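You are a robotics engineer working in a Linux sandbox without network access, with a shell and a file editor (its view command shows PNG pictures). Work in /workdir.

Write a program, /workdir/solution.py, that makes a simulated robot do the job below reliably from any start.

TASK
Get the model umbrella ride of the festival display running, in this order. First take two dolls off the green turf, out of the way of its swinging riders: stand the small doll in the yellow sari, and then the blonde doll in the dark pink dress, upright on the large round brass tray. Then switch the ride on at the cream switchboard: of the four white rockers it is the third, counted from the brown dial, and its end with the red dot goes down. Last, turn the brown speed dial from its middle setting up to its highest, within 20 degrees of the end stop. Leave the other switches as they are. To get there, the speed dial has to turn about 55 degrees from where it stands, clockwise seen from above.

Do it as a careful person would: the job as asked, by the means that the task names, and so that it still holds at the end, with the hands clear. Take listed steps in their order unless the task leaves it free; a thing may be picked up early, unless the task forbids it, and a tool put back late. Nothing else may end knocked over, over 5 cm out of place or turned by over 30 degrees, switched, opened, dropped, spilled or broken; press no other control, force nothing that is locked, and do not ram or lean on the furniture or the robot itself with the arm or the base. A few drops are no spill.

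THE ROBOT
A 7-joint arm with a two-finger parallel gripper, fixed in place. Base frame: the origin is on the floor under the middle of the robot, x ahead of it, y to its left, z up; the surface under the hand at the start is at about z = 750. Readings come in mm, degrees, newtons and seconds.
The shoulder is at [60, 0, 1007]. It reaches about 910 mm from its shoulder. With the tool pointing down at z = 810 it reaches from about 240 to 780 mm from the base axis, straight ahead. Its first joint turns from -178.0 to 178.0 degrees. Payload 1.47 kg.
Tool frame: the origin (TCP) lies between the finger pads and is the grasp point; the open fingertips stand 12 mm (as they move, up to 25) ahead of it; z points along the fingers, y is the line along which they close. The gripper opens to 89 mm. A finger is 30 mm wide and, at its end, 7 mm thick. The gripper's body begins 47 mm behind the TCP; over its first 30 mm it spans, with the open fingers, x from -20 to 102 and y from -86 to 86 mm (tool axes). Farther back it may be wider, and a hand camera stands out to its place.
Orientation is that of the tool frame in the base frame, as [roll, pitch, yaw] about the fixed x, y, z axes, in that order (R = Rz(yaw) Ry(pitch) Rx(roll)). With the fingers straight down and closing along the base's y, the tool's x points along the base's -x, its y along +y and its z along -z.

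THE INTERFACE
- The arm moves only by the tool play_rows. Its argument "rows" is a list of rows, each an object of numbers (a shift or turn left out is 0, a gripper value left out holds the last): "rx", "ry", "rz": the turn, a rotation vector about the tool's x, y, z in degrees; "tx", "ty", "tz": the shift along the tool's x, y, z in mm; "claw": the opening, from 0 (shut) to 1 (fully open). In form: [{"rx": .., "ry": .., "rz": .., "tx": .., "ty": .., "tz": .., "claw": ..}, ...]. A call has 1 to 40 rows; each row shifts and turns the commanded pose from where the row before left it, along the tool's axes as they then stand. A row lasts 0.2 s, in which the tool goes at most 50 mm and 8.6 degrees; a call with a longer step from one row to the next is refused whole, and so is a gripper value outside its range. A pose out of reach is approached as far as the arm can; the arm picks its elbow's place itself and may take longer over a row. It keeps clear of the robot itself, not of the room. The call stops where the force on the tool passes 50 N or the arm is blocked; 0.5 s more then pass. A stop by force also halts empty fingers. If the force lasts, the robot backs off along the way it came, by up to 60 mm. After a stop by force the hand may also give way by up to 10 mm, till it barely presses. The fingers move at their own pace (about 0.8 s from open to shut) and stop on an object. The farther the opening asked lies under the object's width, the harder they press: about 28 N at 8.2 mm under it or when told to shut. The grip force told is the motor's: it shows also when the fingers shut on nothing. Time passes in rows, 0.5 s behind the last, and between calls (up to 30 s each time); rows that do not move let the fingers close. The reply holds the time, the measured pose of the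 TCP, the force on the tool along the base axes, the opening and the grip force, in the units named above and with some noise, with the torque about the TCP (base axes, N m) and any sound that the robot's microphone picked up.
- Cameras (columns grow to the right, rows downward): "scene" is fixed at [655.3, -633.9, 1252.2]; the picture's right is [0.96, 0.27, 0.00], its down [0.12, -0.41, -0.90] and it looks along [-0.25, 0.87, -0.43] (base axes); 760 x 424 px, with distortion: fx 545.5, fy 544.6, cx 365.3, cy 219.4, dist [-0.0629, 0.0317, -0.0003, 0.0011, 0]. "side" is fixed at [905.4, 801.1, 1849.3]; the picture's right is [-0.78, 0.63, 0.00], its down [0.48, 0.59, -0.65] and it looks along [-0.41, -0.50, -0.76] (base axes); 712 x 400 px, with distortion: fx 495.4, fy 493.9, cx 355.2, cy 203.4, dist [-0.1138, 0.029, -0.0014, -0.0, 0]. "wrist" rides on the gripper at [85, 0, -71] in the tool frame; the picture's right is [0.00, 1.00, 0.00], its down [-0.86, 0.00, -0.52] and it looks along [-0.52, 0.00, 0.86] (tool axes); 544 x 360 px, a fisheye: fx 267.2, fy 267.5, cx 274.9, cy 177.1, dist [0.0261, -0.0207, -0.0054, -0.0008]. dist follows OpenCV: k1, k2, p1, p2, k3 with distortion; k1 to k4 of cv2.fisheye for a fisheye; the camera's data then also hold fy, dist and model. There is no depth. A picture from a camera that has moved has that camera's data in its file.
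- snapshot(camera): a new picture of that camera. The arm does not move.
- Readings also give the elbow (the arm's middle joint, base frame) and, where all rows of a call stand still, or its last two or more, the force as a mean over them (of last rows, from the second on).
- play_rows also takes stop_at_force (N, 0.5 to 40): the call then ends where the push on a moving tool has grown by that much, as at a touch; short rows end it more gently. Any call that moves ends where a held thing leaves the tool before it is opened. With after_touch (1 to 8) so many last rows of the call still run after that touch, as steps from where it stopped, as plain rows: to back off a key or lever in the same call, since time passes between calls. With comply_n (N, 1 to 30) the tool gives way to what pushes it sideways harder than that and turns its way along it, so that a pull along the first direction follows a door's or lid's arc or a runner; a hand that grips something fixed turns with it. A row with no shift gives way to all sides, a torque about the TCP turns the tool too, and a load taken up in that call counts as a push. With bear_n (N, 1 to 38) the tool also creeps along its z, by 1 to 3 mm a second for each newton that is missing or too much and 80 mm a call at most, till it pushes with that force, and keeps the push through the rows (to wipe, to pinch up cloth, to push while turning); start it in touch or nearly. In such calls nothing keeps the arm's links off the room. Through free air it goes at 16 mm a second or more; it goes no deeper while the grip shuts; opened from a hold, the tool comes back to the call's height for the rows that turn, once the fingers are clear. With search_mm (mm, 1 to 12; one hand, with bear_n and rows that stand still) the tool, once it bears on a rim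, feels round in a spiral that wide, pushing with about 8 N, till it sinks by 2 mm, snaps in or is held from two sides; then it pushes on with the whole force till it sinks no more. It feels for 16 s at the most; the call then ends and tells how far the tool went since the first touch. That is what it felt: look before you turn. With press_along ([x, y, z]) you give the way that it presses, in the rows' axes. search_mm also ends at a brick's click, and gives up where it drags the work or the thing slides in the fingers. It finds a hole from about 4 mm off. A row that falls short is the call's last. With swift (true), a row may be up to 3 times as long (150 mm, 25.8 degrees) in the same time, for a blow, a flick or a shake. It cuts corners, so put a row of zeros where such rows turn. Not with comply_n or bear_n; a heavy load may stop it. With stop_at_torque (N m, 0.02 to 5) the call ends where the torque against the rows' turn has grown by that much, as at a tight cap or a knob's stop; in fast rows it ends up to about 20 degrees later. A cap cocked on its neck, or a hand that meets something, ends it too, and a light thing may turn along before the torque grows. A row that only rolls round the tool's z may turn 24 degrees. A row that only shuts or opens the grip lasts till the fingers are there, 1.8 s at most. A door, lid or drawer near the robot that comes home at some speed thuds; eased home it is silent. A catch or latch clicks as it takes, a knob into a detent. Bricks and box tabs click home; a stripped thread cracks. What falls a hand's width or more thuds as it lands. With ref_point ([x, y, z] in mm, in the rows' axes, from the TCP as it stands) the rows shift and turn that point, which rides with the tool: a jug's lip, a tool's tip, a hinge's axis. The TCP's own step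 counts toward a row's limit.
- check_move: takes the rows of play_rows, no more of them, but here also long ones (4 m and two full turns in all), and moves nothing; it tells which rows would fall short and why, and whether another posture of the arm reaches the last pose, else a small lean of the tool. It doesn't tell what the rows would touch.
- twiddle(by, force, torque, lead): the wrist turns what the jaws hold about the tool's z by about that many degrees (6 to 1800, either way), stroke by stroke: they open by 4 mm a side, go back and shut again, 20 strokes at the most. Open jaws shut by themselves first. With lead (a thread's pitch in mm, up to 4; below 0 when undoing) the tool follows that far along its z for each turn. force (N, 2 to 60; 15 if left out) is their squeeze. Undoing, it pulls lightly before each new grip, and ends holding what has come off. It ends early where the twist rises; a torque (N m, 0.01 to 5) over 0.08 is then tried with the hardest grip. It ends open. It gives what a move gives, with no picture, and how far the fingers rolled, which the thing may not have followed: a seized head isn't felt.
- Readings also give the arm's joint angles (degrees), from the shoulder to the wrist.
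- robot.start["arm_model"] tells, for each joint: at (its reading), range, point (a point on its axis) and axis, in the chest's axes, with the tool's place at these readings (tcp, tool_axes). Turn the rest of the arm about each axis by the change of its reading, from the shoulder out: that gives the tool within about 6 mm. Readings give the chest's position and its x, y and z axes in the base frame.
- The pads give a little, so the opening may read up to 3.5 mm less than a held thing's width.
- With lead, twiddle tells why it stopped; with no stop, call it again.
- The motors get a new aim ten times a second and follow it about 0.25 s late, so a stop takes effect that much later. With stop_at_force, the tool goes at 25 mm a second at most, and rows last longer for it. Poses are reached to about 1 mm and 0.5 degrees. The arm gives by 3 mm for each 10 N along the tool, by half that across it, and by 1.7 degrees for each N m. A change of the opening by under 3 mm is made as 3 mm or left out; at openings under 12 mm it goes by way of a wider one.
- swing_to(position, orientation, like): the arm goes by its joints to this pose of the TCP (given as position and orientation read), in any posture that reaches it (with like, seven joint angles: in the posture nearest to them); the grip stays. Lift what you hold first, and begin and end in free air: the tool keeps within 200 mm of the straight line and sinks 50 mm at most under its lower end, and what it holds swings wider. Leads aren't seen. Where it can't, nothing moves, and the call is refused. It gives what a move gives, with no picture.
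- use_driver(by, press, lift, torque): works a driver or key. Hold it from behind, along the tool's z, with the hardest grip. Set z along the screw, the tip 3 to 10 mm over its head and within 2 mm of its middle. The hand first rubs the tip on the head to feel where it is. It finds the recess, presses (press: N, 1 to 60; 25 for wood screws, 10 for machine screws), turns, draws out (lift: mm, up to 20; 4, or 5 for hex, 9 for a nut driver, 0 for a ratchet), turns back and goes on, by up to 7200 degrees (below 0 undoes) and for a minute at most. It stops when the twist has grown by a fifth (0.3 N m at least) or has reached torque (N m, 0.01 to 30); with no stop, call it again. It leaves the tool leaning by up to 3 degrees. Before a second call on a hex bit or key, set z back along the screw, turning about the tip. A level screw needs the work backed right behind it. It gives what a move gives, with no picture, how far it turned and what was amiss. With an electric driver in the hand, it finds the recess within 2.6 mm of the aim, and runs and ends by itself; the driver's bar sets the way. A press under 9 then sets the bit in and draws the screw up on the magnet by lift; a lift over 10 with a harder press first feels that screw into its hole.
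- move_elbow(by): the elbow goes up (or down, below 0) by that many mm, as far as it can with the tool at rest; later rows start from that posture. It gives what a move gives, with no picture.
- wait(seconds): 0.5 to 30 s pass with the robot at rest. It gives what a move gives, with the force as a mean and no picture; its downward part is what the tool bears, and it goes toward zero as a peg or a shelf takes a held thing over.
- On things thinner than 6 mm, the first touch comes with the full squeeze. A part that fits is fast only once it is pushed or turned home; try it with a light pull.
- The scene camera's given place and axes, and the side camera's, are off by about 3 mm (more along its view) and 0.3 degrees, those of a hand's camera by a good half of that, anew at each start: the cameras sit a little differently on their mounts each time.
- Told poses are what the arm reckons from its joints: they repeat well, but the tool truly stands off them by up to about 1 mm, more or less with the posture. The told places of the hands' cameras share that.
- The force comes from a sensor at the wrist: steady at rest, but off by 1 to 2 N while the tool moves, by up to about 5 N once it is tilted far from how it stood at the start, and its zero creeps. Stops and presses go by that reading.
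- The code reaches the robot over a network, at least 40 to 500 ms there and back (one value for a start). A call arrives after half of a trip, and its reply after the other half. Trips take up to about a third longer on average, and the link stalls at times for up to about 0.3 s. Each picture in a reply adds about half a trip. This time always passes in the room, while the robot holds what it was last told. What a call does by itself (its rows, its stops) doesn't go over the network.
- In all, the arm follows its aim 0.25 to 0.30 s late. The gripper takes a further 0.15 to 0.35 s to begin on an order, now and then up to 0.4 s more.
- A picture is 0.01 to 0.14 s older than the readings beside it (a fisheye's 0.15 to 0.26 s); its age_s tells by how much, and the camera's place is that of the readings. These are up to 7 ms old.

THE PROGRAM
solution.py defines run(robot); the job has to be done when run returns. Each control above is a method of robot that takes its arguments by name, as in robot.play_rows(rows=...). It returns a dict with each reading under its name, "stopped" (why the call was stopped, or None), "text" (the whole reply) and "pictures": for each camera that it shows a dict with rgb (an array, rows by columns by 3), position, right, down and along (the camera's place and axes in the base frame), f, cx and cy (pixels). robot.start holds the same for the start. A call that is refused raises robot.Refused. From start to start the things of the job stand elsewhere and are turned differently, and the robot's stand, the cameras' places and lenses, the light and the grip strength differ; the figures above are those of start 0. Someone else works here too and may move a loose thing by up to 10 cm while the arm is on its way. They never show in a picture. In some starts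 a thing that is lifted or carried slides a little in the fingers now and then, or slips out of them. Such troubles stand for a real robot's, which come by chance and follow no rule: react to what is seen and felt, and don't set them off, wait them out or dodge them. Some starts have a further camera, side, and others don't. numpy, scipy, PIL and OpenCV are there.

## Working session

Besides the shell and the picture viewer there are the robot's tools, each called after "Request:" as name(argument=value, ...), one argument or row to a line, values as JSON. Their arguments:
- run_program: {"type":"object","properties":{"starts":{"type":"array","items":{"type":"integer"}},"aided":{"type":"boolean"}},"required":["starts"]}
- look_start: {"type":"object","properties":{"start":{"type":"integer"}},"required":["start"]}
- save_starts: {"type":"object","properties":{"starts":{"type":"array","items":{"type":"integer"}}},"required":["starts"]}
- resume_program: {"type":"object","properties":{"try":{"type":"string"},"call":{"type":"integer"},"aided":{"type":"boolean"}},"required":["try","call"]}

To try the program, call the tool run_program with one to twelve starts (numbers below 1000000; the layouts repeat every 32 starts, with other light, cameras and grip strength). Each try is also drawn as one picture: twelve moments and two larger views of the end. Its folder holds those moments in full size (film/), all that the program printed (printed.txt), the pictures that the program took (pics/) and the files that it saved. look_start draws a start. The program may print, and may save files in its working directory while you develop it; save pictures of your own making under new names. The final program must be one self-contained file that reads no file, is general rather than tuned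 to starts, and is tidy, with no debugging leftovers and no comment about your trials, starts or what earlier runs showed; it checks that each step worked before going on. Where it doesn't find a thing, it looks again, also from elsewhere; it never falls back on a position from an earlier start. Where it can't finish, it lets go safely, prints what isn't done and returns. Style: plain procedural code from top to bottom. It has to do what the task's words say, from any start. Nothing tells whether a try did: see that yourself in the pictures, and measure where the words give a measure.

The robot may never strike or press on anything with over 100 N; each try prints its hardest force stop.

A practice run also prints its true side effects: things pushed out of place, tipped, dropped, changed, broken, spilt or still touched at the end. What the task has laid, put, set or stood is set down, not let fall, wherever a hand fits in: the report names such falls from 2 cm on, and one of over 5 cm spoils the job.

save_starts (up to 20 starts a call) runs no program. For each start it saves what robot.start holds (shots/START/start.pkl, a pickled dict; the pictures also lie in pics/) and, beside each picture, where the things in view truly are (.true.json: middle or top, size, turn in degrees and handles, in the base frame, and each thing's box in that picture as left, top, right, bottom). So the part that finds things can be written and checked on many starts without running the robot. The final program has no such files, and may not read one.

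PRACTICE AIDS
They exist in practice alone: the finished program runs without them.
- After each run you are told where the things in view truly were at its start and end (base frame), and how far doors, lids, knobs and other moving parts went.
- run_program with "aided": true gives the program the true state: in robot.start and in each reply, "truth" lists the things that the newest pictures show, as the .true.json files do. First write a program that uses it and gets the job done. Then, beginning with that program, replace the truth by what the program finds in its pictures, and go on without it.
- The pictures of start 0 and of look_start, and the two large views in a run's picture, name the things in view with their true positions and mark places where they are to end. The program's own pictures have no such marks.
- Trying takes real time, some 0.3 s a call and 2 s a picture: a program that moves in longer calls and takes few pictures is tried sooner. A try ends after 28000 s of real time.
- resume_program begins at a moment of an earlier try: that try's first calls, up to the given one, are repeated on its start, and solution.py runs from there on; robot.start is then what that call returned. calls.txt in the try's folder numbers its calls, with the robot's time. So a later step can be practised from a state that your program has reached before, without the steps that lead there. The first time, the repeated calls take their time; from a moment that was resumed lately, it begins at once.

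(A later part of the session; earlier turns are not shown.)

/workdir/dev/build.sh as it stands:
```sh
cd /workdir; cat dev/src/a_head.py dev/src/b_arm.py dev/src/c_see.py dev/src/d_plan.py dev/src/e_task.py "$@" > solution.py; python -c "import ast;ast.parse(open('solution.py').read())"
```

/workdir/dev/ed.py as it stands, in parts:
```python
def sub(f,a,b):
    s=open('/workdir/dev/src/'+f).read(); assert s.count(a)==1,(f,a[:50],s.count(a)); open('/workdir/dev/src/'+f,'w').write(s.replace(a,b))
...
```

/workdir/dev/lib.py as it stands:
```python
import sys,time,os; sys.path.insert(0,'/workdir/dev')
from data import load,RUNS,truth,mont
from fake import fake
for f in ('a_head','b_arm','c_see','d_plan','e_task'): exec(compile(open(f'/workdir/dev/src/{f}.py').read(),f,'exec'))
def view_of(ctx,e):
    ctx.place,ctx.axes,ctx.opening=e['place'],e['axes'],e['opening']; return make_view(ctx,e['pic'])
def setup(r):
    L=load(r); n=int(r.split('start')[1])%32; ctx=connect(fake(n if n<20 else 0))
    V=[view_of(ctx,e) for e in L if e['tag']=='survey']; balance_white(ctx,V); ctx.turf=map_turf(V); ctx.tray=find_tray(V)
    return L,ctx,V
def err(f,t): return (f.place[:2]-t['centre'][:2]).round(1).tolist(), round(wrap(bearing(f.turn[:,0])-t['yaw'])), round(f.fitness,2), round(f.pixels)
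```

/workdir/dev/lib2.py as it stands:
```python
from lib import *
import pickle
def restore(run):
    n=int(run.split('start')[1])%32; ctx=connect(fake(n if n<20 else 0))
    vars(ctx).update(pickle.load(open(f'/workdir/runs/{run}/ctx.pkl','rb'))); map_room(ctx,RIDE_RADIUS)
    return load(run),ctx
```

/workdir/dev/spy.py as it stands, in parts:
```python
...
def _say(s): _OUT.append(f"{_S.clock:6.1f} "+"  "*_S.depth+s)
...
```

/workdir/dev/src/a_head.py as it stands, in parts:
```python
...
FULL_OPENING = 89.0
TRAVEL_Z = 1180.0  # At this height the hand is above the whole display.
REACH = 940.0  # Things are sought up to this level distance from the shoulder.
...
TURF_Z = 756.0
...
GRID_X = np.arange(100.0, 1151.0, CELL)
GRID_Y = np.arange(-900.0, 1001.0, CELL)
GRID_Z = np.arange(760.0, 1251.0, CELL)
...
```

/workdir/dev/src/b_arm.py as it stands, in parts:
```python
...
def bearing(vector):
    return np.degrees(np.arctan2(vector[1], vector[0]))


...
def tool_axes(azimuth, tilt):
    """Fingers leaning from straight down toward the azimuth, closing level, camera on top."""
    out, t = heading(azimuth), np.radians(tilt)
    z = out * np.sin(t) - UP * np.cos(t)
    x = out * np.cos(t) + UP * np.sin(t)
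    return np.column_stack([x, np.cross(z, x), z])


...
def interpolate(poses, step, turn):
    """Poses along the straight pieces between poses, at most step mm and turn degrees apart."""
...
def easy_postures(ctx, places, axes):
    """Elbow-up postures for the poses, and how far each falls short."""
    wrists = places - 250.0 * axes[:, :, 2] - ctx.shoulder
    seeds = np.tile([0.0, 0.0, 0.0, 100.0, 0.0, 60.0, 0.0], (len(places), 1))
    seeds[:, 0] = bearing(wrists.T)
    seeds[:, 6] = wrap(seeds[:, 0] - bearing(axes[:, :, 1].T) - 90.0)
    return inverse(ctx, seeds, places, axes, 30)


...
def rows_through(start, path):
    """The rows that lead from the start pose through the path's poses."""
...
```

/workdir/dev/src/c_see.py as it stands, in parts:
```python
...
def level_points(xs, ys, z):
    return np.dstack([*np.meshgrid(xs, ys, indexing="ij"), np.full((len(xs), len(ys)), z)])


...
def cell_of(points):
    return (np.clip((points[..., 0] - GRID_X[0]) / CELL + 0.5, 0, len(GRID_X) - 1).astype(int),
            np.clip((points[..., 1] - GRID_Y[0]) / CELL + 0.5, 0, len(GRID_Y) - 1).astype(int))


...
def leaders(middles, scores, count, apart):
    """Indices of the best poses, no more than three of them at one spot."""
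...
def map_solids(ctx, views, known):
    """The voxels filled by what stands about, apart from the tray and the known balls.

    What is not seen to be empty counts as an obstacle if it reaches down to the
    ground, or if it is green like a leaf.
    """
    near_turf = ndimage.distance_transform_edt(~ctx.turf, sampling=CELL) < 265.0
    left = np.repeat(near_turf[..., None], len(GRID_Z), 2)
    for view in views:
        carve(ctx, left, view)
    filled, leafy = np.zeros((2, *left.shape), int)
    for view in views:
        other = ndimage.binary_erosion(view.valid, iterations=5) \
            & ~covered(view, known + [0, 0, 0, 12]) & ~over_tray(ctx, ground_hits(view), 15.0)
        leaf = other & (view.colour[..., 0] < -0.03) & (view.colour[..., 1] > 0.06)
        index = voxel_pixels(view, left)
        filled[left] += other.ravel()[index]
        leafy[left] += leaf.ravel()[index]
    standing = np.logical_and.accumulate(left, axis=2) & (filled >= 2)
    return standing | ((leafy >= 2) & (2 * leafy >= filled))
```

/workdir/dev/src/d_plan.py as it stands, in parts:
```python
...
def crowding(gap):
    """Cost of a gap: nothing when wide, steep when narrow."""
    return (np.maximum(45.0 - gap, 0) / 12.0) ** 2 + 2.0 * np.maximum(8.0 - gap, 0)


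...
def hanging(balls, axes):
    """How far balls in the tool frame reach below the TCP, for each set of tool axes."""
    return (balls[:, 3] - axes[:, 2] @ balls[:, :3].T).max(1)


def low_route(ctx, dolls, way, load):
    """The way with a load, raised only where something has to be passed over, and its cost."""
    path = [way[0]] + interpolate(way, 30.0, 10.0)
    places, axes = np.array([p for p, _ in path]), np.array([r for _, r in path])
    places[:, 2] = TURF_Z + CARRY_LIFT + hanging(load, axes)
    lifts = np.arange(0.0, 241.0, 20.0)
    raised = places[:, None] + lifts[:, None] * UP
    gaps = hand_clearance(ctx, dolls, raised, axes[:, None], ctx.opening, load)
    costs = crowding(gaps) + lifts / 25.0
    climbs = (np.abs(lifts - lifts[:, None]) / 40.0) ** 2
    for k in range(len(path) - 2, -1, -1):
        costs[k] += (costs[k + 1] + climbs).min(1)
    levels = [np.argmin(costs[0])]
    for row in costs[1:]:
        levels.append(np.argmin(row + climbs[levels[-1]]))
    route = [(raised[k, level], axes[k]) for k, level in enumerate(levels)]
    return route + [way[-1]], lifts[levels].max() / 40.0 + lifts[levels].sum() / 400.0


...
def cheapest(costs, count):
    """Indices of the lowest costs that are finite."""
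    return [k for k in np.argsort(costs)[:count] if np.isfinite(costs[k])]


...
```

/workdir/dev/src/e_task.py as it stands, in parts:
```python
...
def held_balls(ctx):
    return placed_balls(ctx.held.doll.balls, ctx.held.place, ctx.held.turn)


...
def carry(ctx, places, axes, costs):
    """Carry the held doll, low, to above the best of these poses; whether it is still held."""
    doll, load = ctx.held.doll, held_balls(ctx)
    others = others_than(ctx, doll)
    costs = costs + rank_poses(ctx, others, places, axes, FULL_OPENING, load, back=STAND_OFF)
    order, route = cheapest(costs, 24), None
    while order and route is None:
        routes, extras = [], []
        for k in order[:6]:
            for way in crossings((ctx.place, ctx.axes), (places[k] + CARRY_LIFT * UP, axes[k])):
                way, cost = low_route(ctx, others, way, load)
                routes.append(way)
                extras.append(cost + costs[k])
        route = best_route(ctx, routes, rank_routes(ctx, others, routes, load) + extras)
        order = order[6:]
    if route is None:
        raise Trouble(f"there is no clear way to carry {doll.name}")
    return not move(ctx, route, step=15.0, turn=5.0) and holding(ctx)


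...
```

View /workdir/runs/026_start654/film.png

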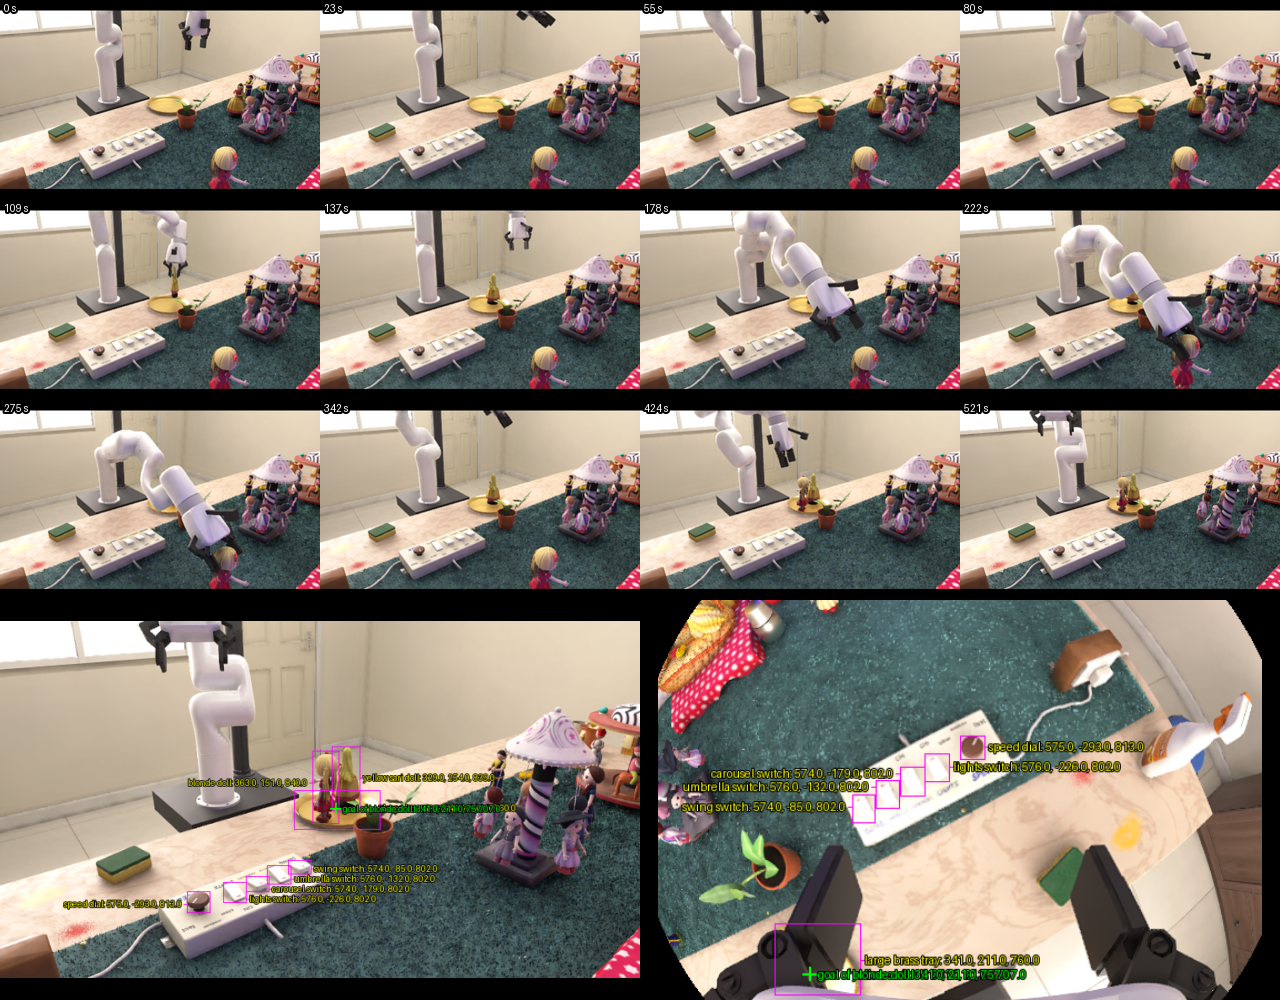

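```bash
cd /workdir && cat > dev/cm.py <<'E'

_cm=can_move
def can_move(ctx,poses):
    start=(ctx.place,ctx.axes)
    rows=rows_through(start,interpolate([start]+poses,150.0,25.0))
    r=ctx.robot.check_move(rows=rows[:40]); ok="row" not in str(r.get("would fall short",""))
    if not ok: _say(f"CM n{len(rows)} to {poses[-1][0].round()} az{bearing(poses[-1][1][:,1])+90:.0f} held={bool(ctx.held)}: "+str(r['text'])[:420].replace('\n',' '))
    return ok
E
sh dev/build.sh dev/spy.py dev/cm.py
```

```text
(no output)
```

Request:
run_program(
  starts=[654],
  aided=true,
)

```text
start 654: the program ran to its end; ended at 519 s after 442 calls; force stops 0; side effects: none; picture: runs/027_start654/film.png
truly, at the start (base frame, mm): yellow sari doll middle [632.0, 391.0, 841.0], turned 23.0 degrees; large brass tray middle [341.0, 211.0, 760.0], turned 138.0 degrees; blonde doll middle [909.0, -87.0, 842.0], turned 149.0 degrees; umbrella switch middle [574.0, -132.0, 802.0], turned to -0.0 degrees (shut 0.0, open 24.0); speed dial middle [575.0, -293.0, 813.0], turned to 60.0 degrees (shut 0.0, open 120.0); canopy tassel middle [767.0, 267.0, 1005.0], turned to 0.0 degrees (shut -60.0, open 60.0); small potted plant middle [573.0, 177.0, 825.0], turned -90.0 degrees; umbrella ride canopy middle [812.0, 319.0, 1041.0], turned to -0.0 degrees (shut 0.0, open 360.0); rose-frocked doll rider middle [756.0, 278.0, 868.0], turned to -0.0 degrees (shut -70.0, open 70.0); blue-frocked doll rider middle [756.0, 360.0, 868.0], turned to -0.0 degrees (shut -70.0, open 70.0); floral-frocked doll rider middle [833.0, 253.0, 868.0], turned to -0.0 degrees (shut -70.0, open 70.0); black-hatted doll rider middle [833.0, 384.0, 884.0], turned to 0.0 degrees (shut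 -70.0, open 70.0); swing switch middle [574.0, -85.0, 802.0], turned to -0.0 degrees (shut 0.0, open 24.0)
truly, at the end (base frame, mm): yellow sari doll middle [328.0, 255.0, 839.0], turned -54.0 degrees; large brass tray middle [341.0, 211.0, 760.0], turned 138.0 degrees; blonde doll middle [911.0, -87.0, 842.0], turned 149.0 degrees; umbrella switch middle [574.0, -132.0, 802.0], turned to -0.0 degrees (shut 0.0, open 24.0); speed dial middle [575.0, -293.0, 813.0], turned to 60.0 degrees (shut 0.0, open 120.0); swing switch middle [574.0, -85.0, 802.0], turned to -0.0 degrees (shut 0.0, open 24.0); carousel switch middle [574.0, -179.0, 802.0], turned to -0.0 degrees (shut 0.0, open 24.0); small potted plant middle [573.0, 177.0, 825.0], turned -90.0 degrees; lights switch middle [576.0, -226.0, 802.0], turned to 24.0 degrees (shut 0.0, open 24.0)
truly, parts that move: umbrella switch turns from 0 (shut) to 24 (open) degrees: -0 at the start, -0 to -0 on the way, -0 at the end; speed dial turns from 0 (shut) to 120 (open) degrees: 60 at the start, 60 to 60 on the way, 60 at the end; canopy tassel turns from -60 (shut) to 60 (open) degrees: 0 at the start, 0 to 0 on the way, 0 at the end; umbrella ride canopy turns from 0 (shut) to 360 (open) degrees: -0 at the start, -0 to -0 on the way, -0 at the end; rose-frocked doll rider turns from -70 (shut) to 70 (open) degrees: -0 at the start, -0 to -0 on the way, -0 at the end; blue-frocked doll rider turns from -70 (shut) to 70 (open) degrees: -0 at the start, -0 to -0 on the way, -0 at the end; floral-frocked doll rider turns from -70 (shut) to 70 (open) degrees: -0 at the start, -0 to -0 on the way, -0 at the end; black-hatted doll rider turns from -70 (shut) to 70 (open) degrees: 0 at the start, 0 to 0 on the way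, 0 at the end
While standing the blonde doll on the tray: there is no clear way to carry the blonde doll.
While standing the blonde doll on the tray: there is no clear way to carry the blonde doll.
While standing the blonde doll on the tray: there is no clear way to carry the blonde doll.
While standing the blonde doll on the tray: there is no clear way to carry the blonde doll.
Not done: standing the blonde doll on the tray; switching the ride on; turning the dial up; taking the hand clear.
```

```bash
cd /workdir && grep "CM" runs/027_start654/log.txt | sed 's/  */ /g' | head -3 | cut -c1-520; grep "CM" runs/027_start654/log.txt | sed 's/  */ /g' | head -48 | sed 's/held=True: //' | cut -c1-150 | awk 'NR%2'; grep "take\|approach" runs/027_start654/log.txt | sed 's/  */ /g' | cut -c1-150; grep -n "check_move" runs/027_start654/calls.txt | sed -n '20,32p'
```

```text
 200.8 CM n27 to [341. 162. 940.] az139 held=True: would fall short: row 2 (row 2: the arm is stretched; short by 57.0 mm and 0.0 degrees; another posture of the arm reaches the last pose)
 200.8 CM n27 to [341. 155. 940.] az139 held=True: would fall short: row 2 (row 2: the arm is stretched; short by 57.0 mm and 0.0 degrees; another posture of the arm reaches the last pose)
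 200.8 CM n29 to [341. 162. 940.] az139 held=True: would fall short: row 2 (row 2: the arm is stretched; short by 57.0 mm and 0.0 degrees; another posture of the arm reaches the last pose)
 200.8 CM n27 to [341. 162. 940.] az139 would fall short: row 2 (row 2: the arm is stretched; short by 57.0 mm and 0.0 degrees; another posture of the
 200.8 CM n29 to [341. 162. 940.] az139 would fall short: row 2 (row 2: the arm is stretched; short by 57.0 mm and 0.0 degrees; another posture of the
 200.8 CM n27 to [341. 169. 940.] az139 would fall short: row 2 (row 2: the arm is stretched; short by 57.0 mm and 0.0 degrees; another posture of the
 200.8 CM n29 to [341. 169. 940.] az139 would fall short: row 2 (row 2: the arm is stretched; short by 57.0 mm and 0.0 degrees; another posture of the
 200.8 CM n27 to [359. 165. 940.] az154 would fall short: row 2 (row 2: the arm is stretched; short by 57.0 mm and 0.0 degrees; another posture of the
 200.8 CM n25 to [341. 155. 940.] az139 would fall short: row 2 (row 2: the arm is stretched; short by 57.0 mm and 0.0 degrees; another posture of the
 200.8 CM n25 to [375. 174. 940.] az154 would fall short: row 2 (row 2: the arm is stretched; short by 57.0 mm and 0.0 degrees; another posture of the
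 200.8 CM n27 to [356. 171. 940.] az154 would fall short: row 2 (row 2: the arm is stretched; short by 57.0 mm and 0.0 degrees; another posture of the
 200.8 CM n29 to [362. 159. 940.] az139 would fall short: row 2 (row 2: the arm is stretched; short by 57.0 mm and 0.0 degrees; another posture of the
 200.8 CM n29 to [375. 174. 940.] az154 would fall short: row 2 (row 2: the arm is stretched; short by 57.0 mm and 0.0 degrees; another posture of the
 200.8 CM n27 to [343. 156. 940.] az124 would fall short: row 2 (row 2: the arm is stretched; short by 57.0 mm and 0.0 degrees; another posture of the
 200.8 CM n29 to [343. 156. 940.] az124 would fall short: row 2 (row 2: the arm is stretched; short by 57.0 mm and 0.0 degrees; another posture of the
 200.8 CM n25 to [378. 167. 940.] az169 would fall short: row 2 (row 2: the arm is stretched; short by 57.0 mm and 0.0 degrees; another posture of the
 200.8 CM n27 to [358. 172. 940.] az139 would fall short: row 2 (row 2: the arm is stretched; short by 57.0 mm and 0.0 degrees; another posture of the
 200.8 CM n27 to [343. 163. 940.] az124 would fall short: row 2 (row 2: the arm is stretched; short by 57.0 mm and 0.0 degrees; another posture of the
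 200.8 CM n29 to [358. 172. 940.] az139 would fall short: row 2 (row 2: the arm is stretched; short by 57.0 mm and 0.0 degrees; another posture of the
 200.8 CM n27 to [340. 155. 940.] az154 would fall short: row 2, 3 (row 2: the arm is stretched; short by 57.0 mm and 0.0 degrees; another posture of 
 200.8 CM n29 to [340. 155. 940.] az154 would fall short: row 2 (row 2: the arm is stretched; short by 57.0 mm and 0.0 degrees; another posture of the
 200.8 CM n27 to [343. 170. 940.] az124 would fall short: row 2 (row 2: the arm is stretched; short by 57.0 mm and 0.0 degrees; another posture of the
 200.8 CM n29 to [359. 157. 940.] az169 would fall short: row 2 (row 2: the arm is stretched; short by 57.0 mm and 0.0 degrees; another posture of the
 200.8 CM n29 to [343. 170. 940.] az124 would fall short: row 2 (row 2: the arm is stretched; short by 57.0 mm and 0.0 degrees; another posture of the
 200.8 CM n29 to [370. 178. 940.] az169 would fall short: row 2 (row 2: the arm is stretched; short by 57.0 mm and 0.0 degrees; another posture of the
 200.8 CM n27 to [338. 154. 940.] az169 would fall short: row 2 (row 2: the arm is stretched; short by 57.0 mm and 0.0 degrees; another posture of the
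 200.8 CM n27 to [338. 154. 940.] az169 would fall short: row 2 (row 2: the arm is stretched; short by 57.0 mm and 0.0 degrees; another posture of the
 83.4 approach -> grasp(z132 up0 az24 tilt30 S) tcp[635, 393, 888] w88.8 g0.0 J[34, 32, 1, 98, -15, 21, 23] [ye 632,391,756 y23 t0]
 100.6 take -> True tcp[636, 394, 925] w31.9 g19.2 J[33, 29, 2, 97, -14, 26, 22] [ye 631,393,793 y23 t2]
 181.9 approach -> grasp(z145 up0 az4 tilt50 S) tcp[916, -92, 901] w88.8 g0.0 J[-6, 64, -1, 52, 30, 17, -34] [bl 909,-87,756 y149 t0]
 200.8 take -> True tcp[916, -92, 939] w58.5 g19.5 J[-5, 60, -3, 52, 28, 20, -32] [bl 908,-89,793 y149 t1]
 273.4 approach -> grasp(z145 up0 az-6 tilt50 S) tcp[915, -91, 901] w88.8 g0.1 J[-6, 62, 0, 56, 0, 12, 0] [bl 908,-87,756 y149 t0]
 292.4 take -> True tcp[915, -91, 940] w58.5 g19.7 J[-6, 59, -1, 56, 0, 15, 0] [bl 908,-88,794 y149 t1]
 370.3 approach -> grasp(z145 up0 az-6 tilt50 S) tcp[917, -93, 900] w86.8 g0.0 J[-6, 63, 0, 55, 1, 12, -1] [bl 910,-87,756 y149 t0]
 389.4 take -> True tcp[916, -93, 939] w58.0 g19.4 J[-6, 60, 0, 55, 1, 16, -1] [bl 909,-89,793 y149 t1]
 463.7 approach -> grasp(z145 up0 az-6 tilt50 S) tcp[917, -91, 901] w86.8 g0.0 J[-6, 63, -1, 55, -1, 12, 1] [bl 909,-87,756 y149 t0]
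 482.7 take -> True tcp[917, -92, 940] w58.5 g20.3 J[-6, 60, 0, 55, -1, 15, 1] [bl 909,-88,794 y149 t1]
120:120 203.1 s check_move
121:121 203.3 s check_move
122:122 203.6 s check_move
123:123 203.9 s check_move
124:124 204.1 s check_move
125:125 204.3 s check_move
126:126 204.6 s check_move
127:127 204.9 s check_move
128:128 206.0 s check_move
129:129 206.3 s check_move
130:130 206.5 s check_move
131:131 206.8 s check_move
132:132 207.1 s check_move
```

```bash
cd /workdir/dev && cat t12.py && sh build.sh && python t12.py 027_start654 026_start652 021_start14 && ls -t *.png | head -2
```

```text
from lib2 import *
import sys
I=[];T=[]
for run in sys.argv[1:]:
    L,ctx=restore(run)
    h=ndimage.grey_opening((ctx.solids*GRID_Z).max(2),size=(2,2)); im=cv2.applyColorMap(np.clip((h-750)/400*255,0,255).astype(np.uint8),cv2.COLORMAP_JET); im[h==0]=np.where(ctx.turf[h==0][:,None],60,0)
    im=cv2.resize(im[::-1,::-1],None,fx=4,fy=4,interpolation=cv2.INTER_NEAREST)
    T_={}
    for l in L:
        for t in l['truth'] or []: T_.setdefault(t['name'],t)
    for n in ['yellow sari doll','blonde doll','small potted plant','umbrella ride canopy','speed dial','large brass tray']:
        c=T_[n]['centre']; cv2.circle(im,(int((GRID_Y[-1]-c[1])/10*4+2),int((GRID_X[-1]-c[0])/10*4+2)),4,(255,255,255),1)
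    I.append(im);T.append(run)
    c=T_['small potted plant']['centre']; i,j=cell_of(np.array(c)); print(run,'max near plant',h[i-15:i+15,j-15:j+15].max())
mont(I,'t.png',2,1.0,T)
027_start654 max near plant 900.0Traceback (most recent call last):
  File "/workdir/dev/t12.py", line 12, in <module>
    c=T_[n]['centre']; cv2.circle(im,(int((GRID_Y[-1]-c[1])/10*4+2),int((GRID_X[-1]-c[0])/10*4+2)),4,(255,255,255),1)
      ~~^^^
KeyError: 'yellow sari doll'
```

```bash
cd /workdir/dev && python t12.py 027_start654 021_start14 019_start12 025_start322 && python - <<'E'
from lib2 import *
L,ctx=restore('027_start654')
h=ndimage.grey_opening((ctx.solids*GRID_Z).max(2),size=(2,2))
i,j=cell_of(np.array([909,-87.]))
np.set_printoptions(linewidth=250)
print('y   ',GRID_Y[j-14:j+20:2].astype(int))
for k in range(i+14,i-16,-2): print(int(GRID_X[min(k,len(GRID_X)-1)]),np.maximum(h[k,j-14:j+20:2]-750,0).astype(int))
E
```

```text
027_start654 max near plant 900.0
021_start14 max near plant 900.0
019_start12 max near plant 900.0
025_start322 max near plant 900.0
y    [-230 -210 -190 -170 -150 -130 -110  -90  -70  -50  -30  -10   10   30   50   70   90]
1050 [  0   0   0   0   0   0   0   0   0   0   0   0   0 350 350 160 350]
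1030 [0 0 0 0 0 0 0 0 0 0 0 0 0 0 0 0 0]
1010 [0 0 0 0 0 0 0 0 0 0 0 0 0 0 0 0 0]
990 [0 0 0 0 0 0 0 0 0 0 0 0 0 0 0 0 0]
970 [0 0 0 0 0 0 0 0 0 0 0 0 0 0 0 0 0]
950 [0 0 0 0 0 0 0 0 0 0 0 0 0 0 0 0 0]
930 [0 0 0 0 0 0 0 0 0 0 0 0 0 0 0 0 0]
910 [  0   0   0   0   0   0   0   0 200   0   0   0   0   0   0   0   0]
890 [0 0 0 0 0 0 0 0 0 0 0 0 0 0 0 0 0]
870 [0 0 0 0 0 0 0 0 0 0 0 0 0 0 0 0 0]
850 [0 0 0 0 0 0 0 0 0 0 0 0 0 0 0 0 0]
830 [0 0 0 0 0 0 0 0 0 0 0 0 0 0 0 0 0]
810 [0 0 0 0 0 0 0 0 0 0 0 0 0 0 0 0 0]
790 [0 0 0 0 0 0 0 0 0 0 0 0 0 0 0 0 0]
770 [0 0 0 0 0 0 0 0 0 0 0 0 0 0 0 0 0]
```

View /workdir/dev/t.png

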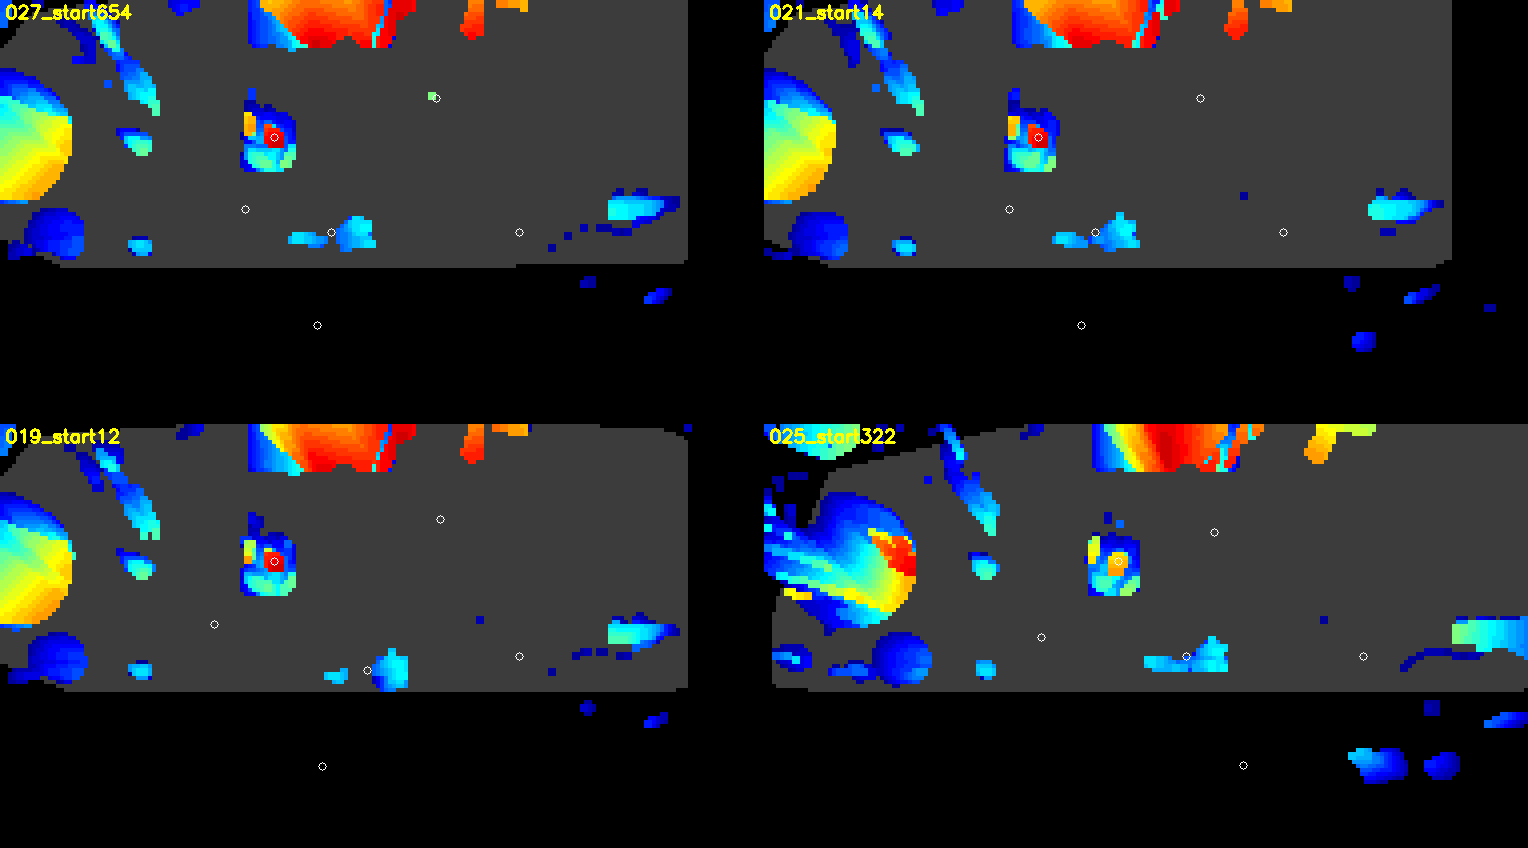

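```bash
cd /workdir/dev && python - <<'E'
from lib2 import *
L,ctx=restore('027_start654')
g=np.random.default_rng(0)
for tilt in (0,30,50,70):
  for z in (940,1040,1140):
    xs=np.arange(600,1050,5.); P=np.column_stack([xs,0*xs,0*xs+z]); A=np.tile(tool_axes(0,tilt),(len(xs),1,1))
    J,s=easy_postures(ctx,P,A); k=np.flatnonzero(s<1)[-1] if (s<1).any() else 0
    print(tilt,z,xs[k],np.linalg.norm(P[k]-250*A[k,:,2]-ctx.shoulder).round(),J[k,3].round())
E
cat > e13.py <<'E'
from ed import *
sub('c_see.py','''    standing = np.logical_and.accumulate(left, axis=2) & (filled >= 2)
''','''    ground = level_points(GRID_X, GRID_Y, 0.0)[:, :, None, :2]
    apart = (np.linalg.norm(ground - known[:, :2], axis=-1) > known[:, 3] + 5.0).all(-1)
    standing = np.logical_and.accumulate(left, axis=2) & (filled >= 2) & apart[..., None]
''')
sub('d_plan.py','''    costs = crowding(gaps) + lifts / 25.0
''','''    stretch = np.linalg.norm(raised - WRIST * axes[:, None, :, 2] - ctx.shoulder, axis=-1)
    costs = crowding(gaps) + lifts / 25.0 + 4.0 * np.maximum(stretch - ARM_LENGTH, 0.0)
''')
sub('b_arm.py','places - 250.0 * axes','places - WRIST * axes')
sub('a_head.py','''TRAVEL_Z =''','''WRIST = 250.0  # The wrist lies this far behind the TCP,
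ARM_LENGTH = 685.0  # and gets this far from the shoulder.
TRAVEL_Z =''')
sub('e_task.py','''    order, route = cheapest(costs, 24), None
''','''    order = [k for k in leaders(axes[:, :, 1], -costs, 24, 0.1) if np.isfinite(costs[k])]
    route = None
''')
E
python e13.py; sh build.sh; python lint.py
```

```text
0 940 760.0 724.0 23.0
0 1040 720.0 718.0 29.0
0 1140 660.0 712.0 31.0
30 940 890.0 721.0 23.0
30 1040 860.0 720.0 34.0
30 1140 820.0 725.0 23.0
50 940 945.0 700.0 28.0
50 1040 930.0 706.0 33.0
50 1140 900.0 712.0 34.0
70 940 965.0 670.0 23.0
70 1040 965.0 681.0 23.0
70 1140 950.0 691.0 23.0
lint done 1637
```

```bash
cd /workdir/dev && sed -i 's/ARM_LENGTH = 685.0/ARM_LENGTH = 695.0/' src/a_head.py && sed -i 's/4.0 \* np.maximum(stretch/2.0 * np.maximum(stretch/' src/d_plan.py && cat >> spy.py <<'E'

_cm=can_move
def can_move(ctx,poses):
    ok=_cm(ctx,poses)
    if not ok and ctx.held: _S.cm=getattr(_S,'cm',0)+1
    return ok
_mv=move
def move(ctx,poses,*a,**k):
    if ctx.held and k.get('turn')==5.0:
        b=held_balls(ctx); hs=[p[2]-hanging(b,r[None])[0]-TURF_Z for p,r in poses]
        _say(f"route n{len(poses)} foot max {max(hs):.0f} mean {np.mean(hs):.0f} refused {getattr(_S,'cm',0)}"); _S.cm=0
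    return _mv(ctx,poses,*a,**k)
E
sh build.sh dev/spy.py
```

```text
(no output)
```

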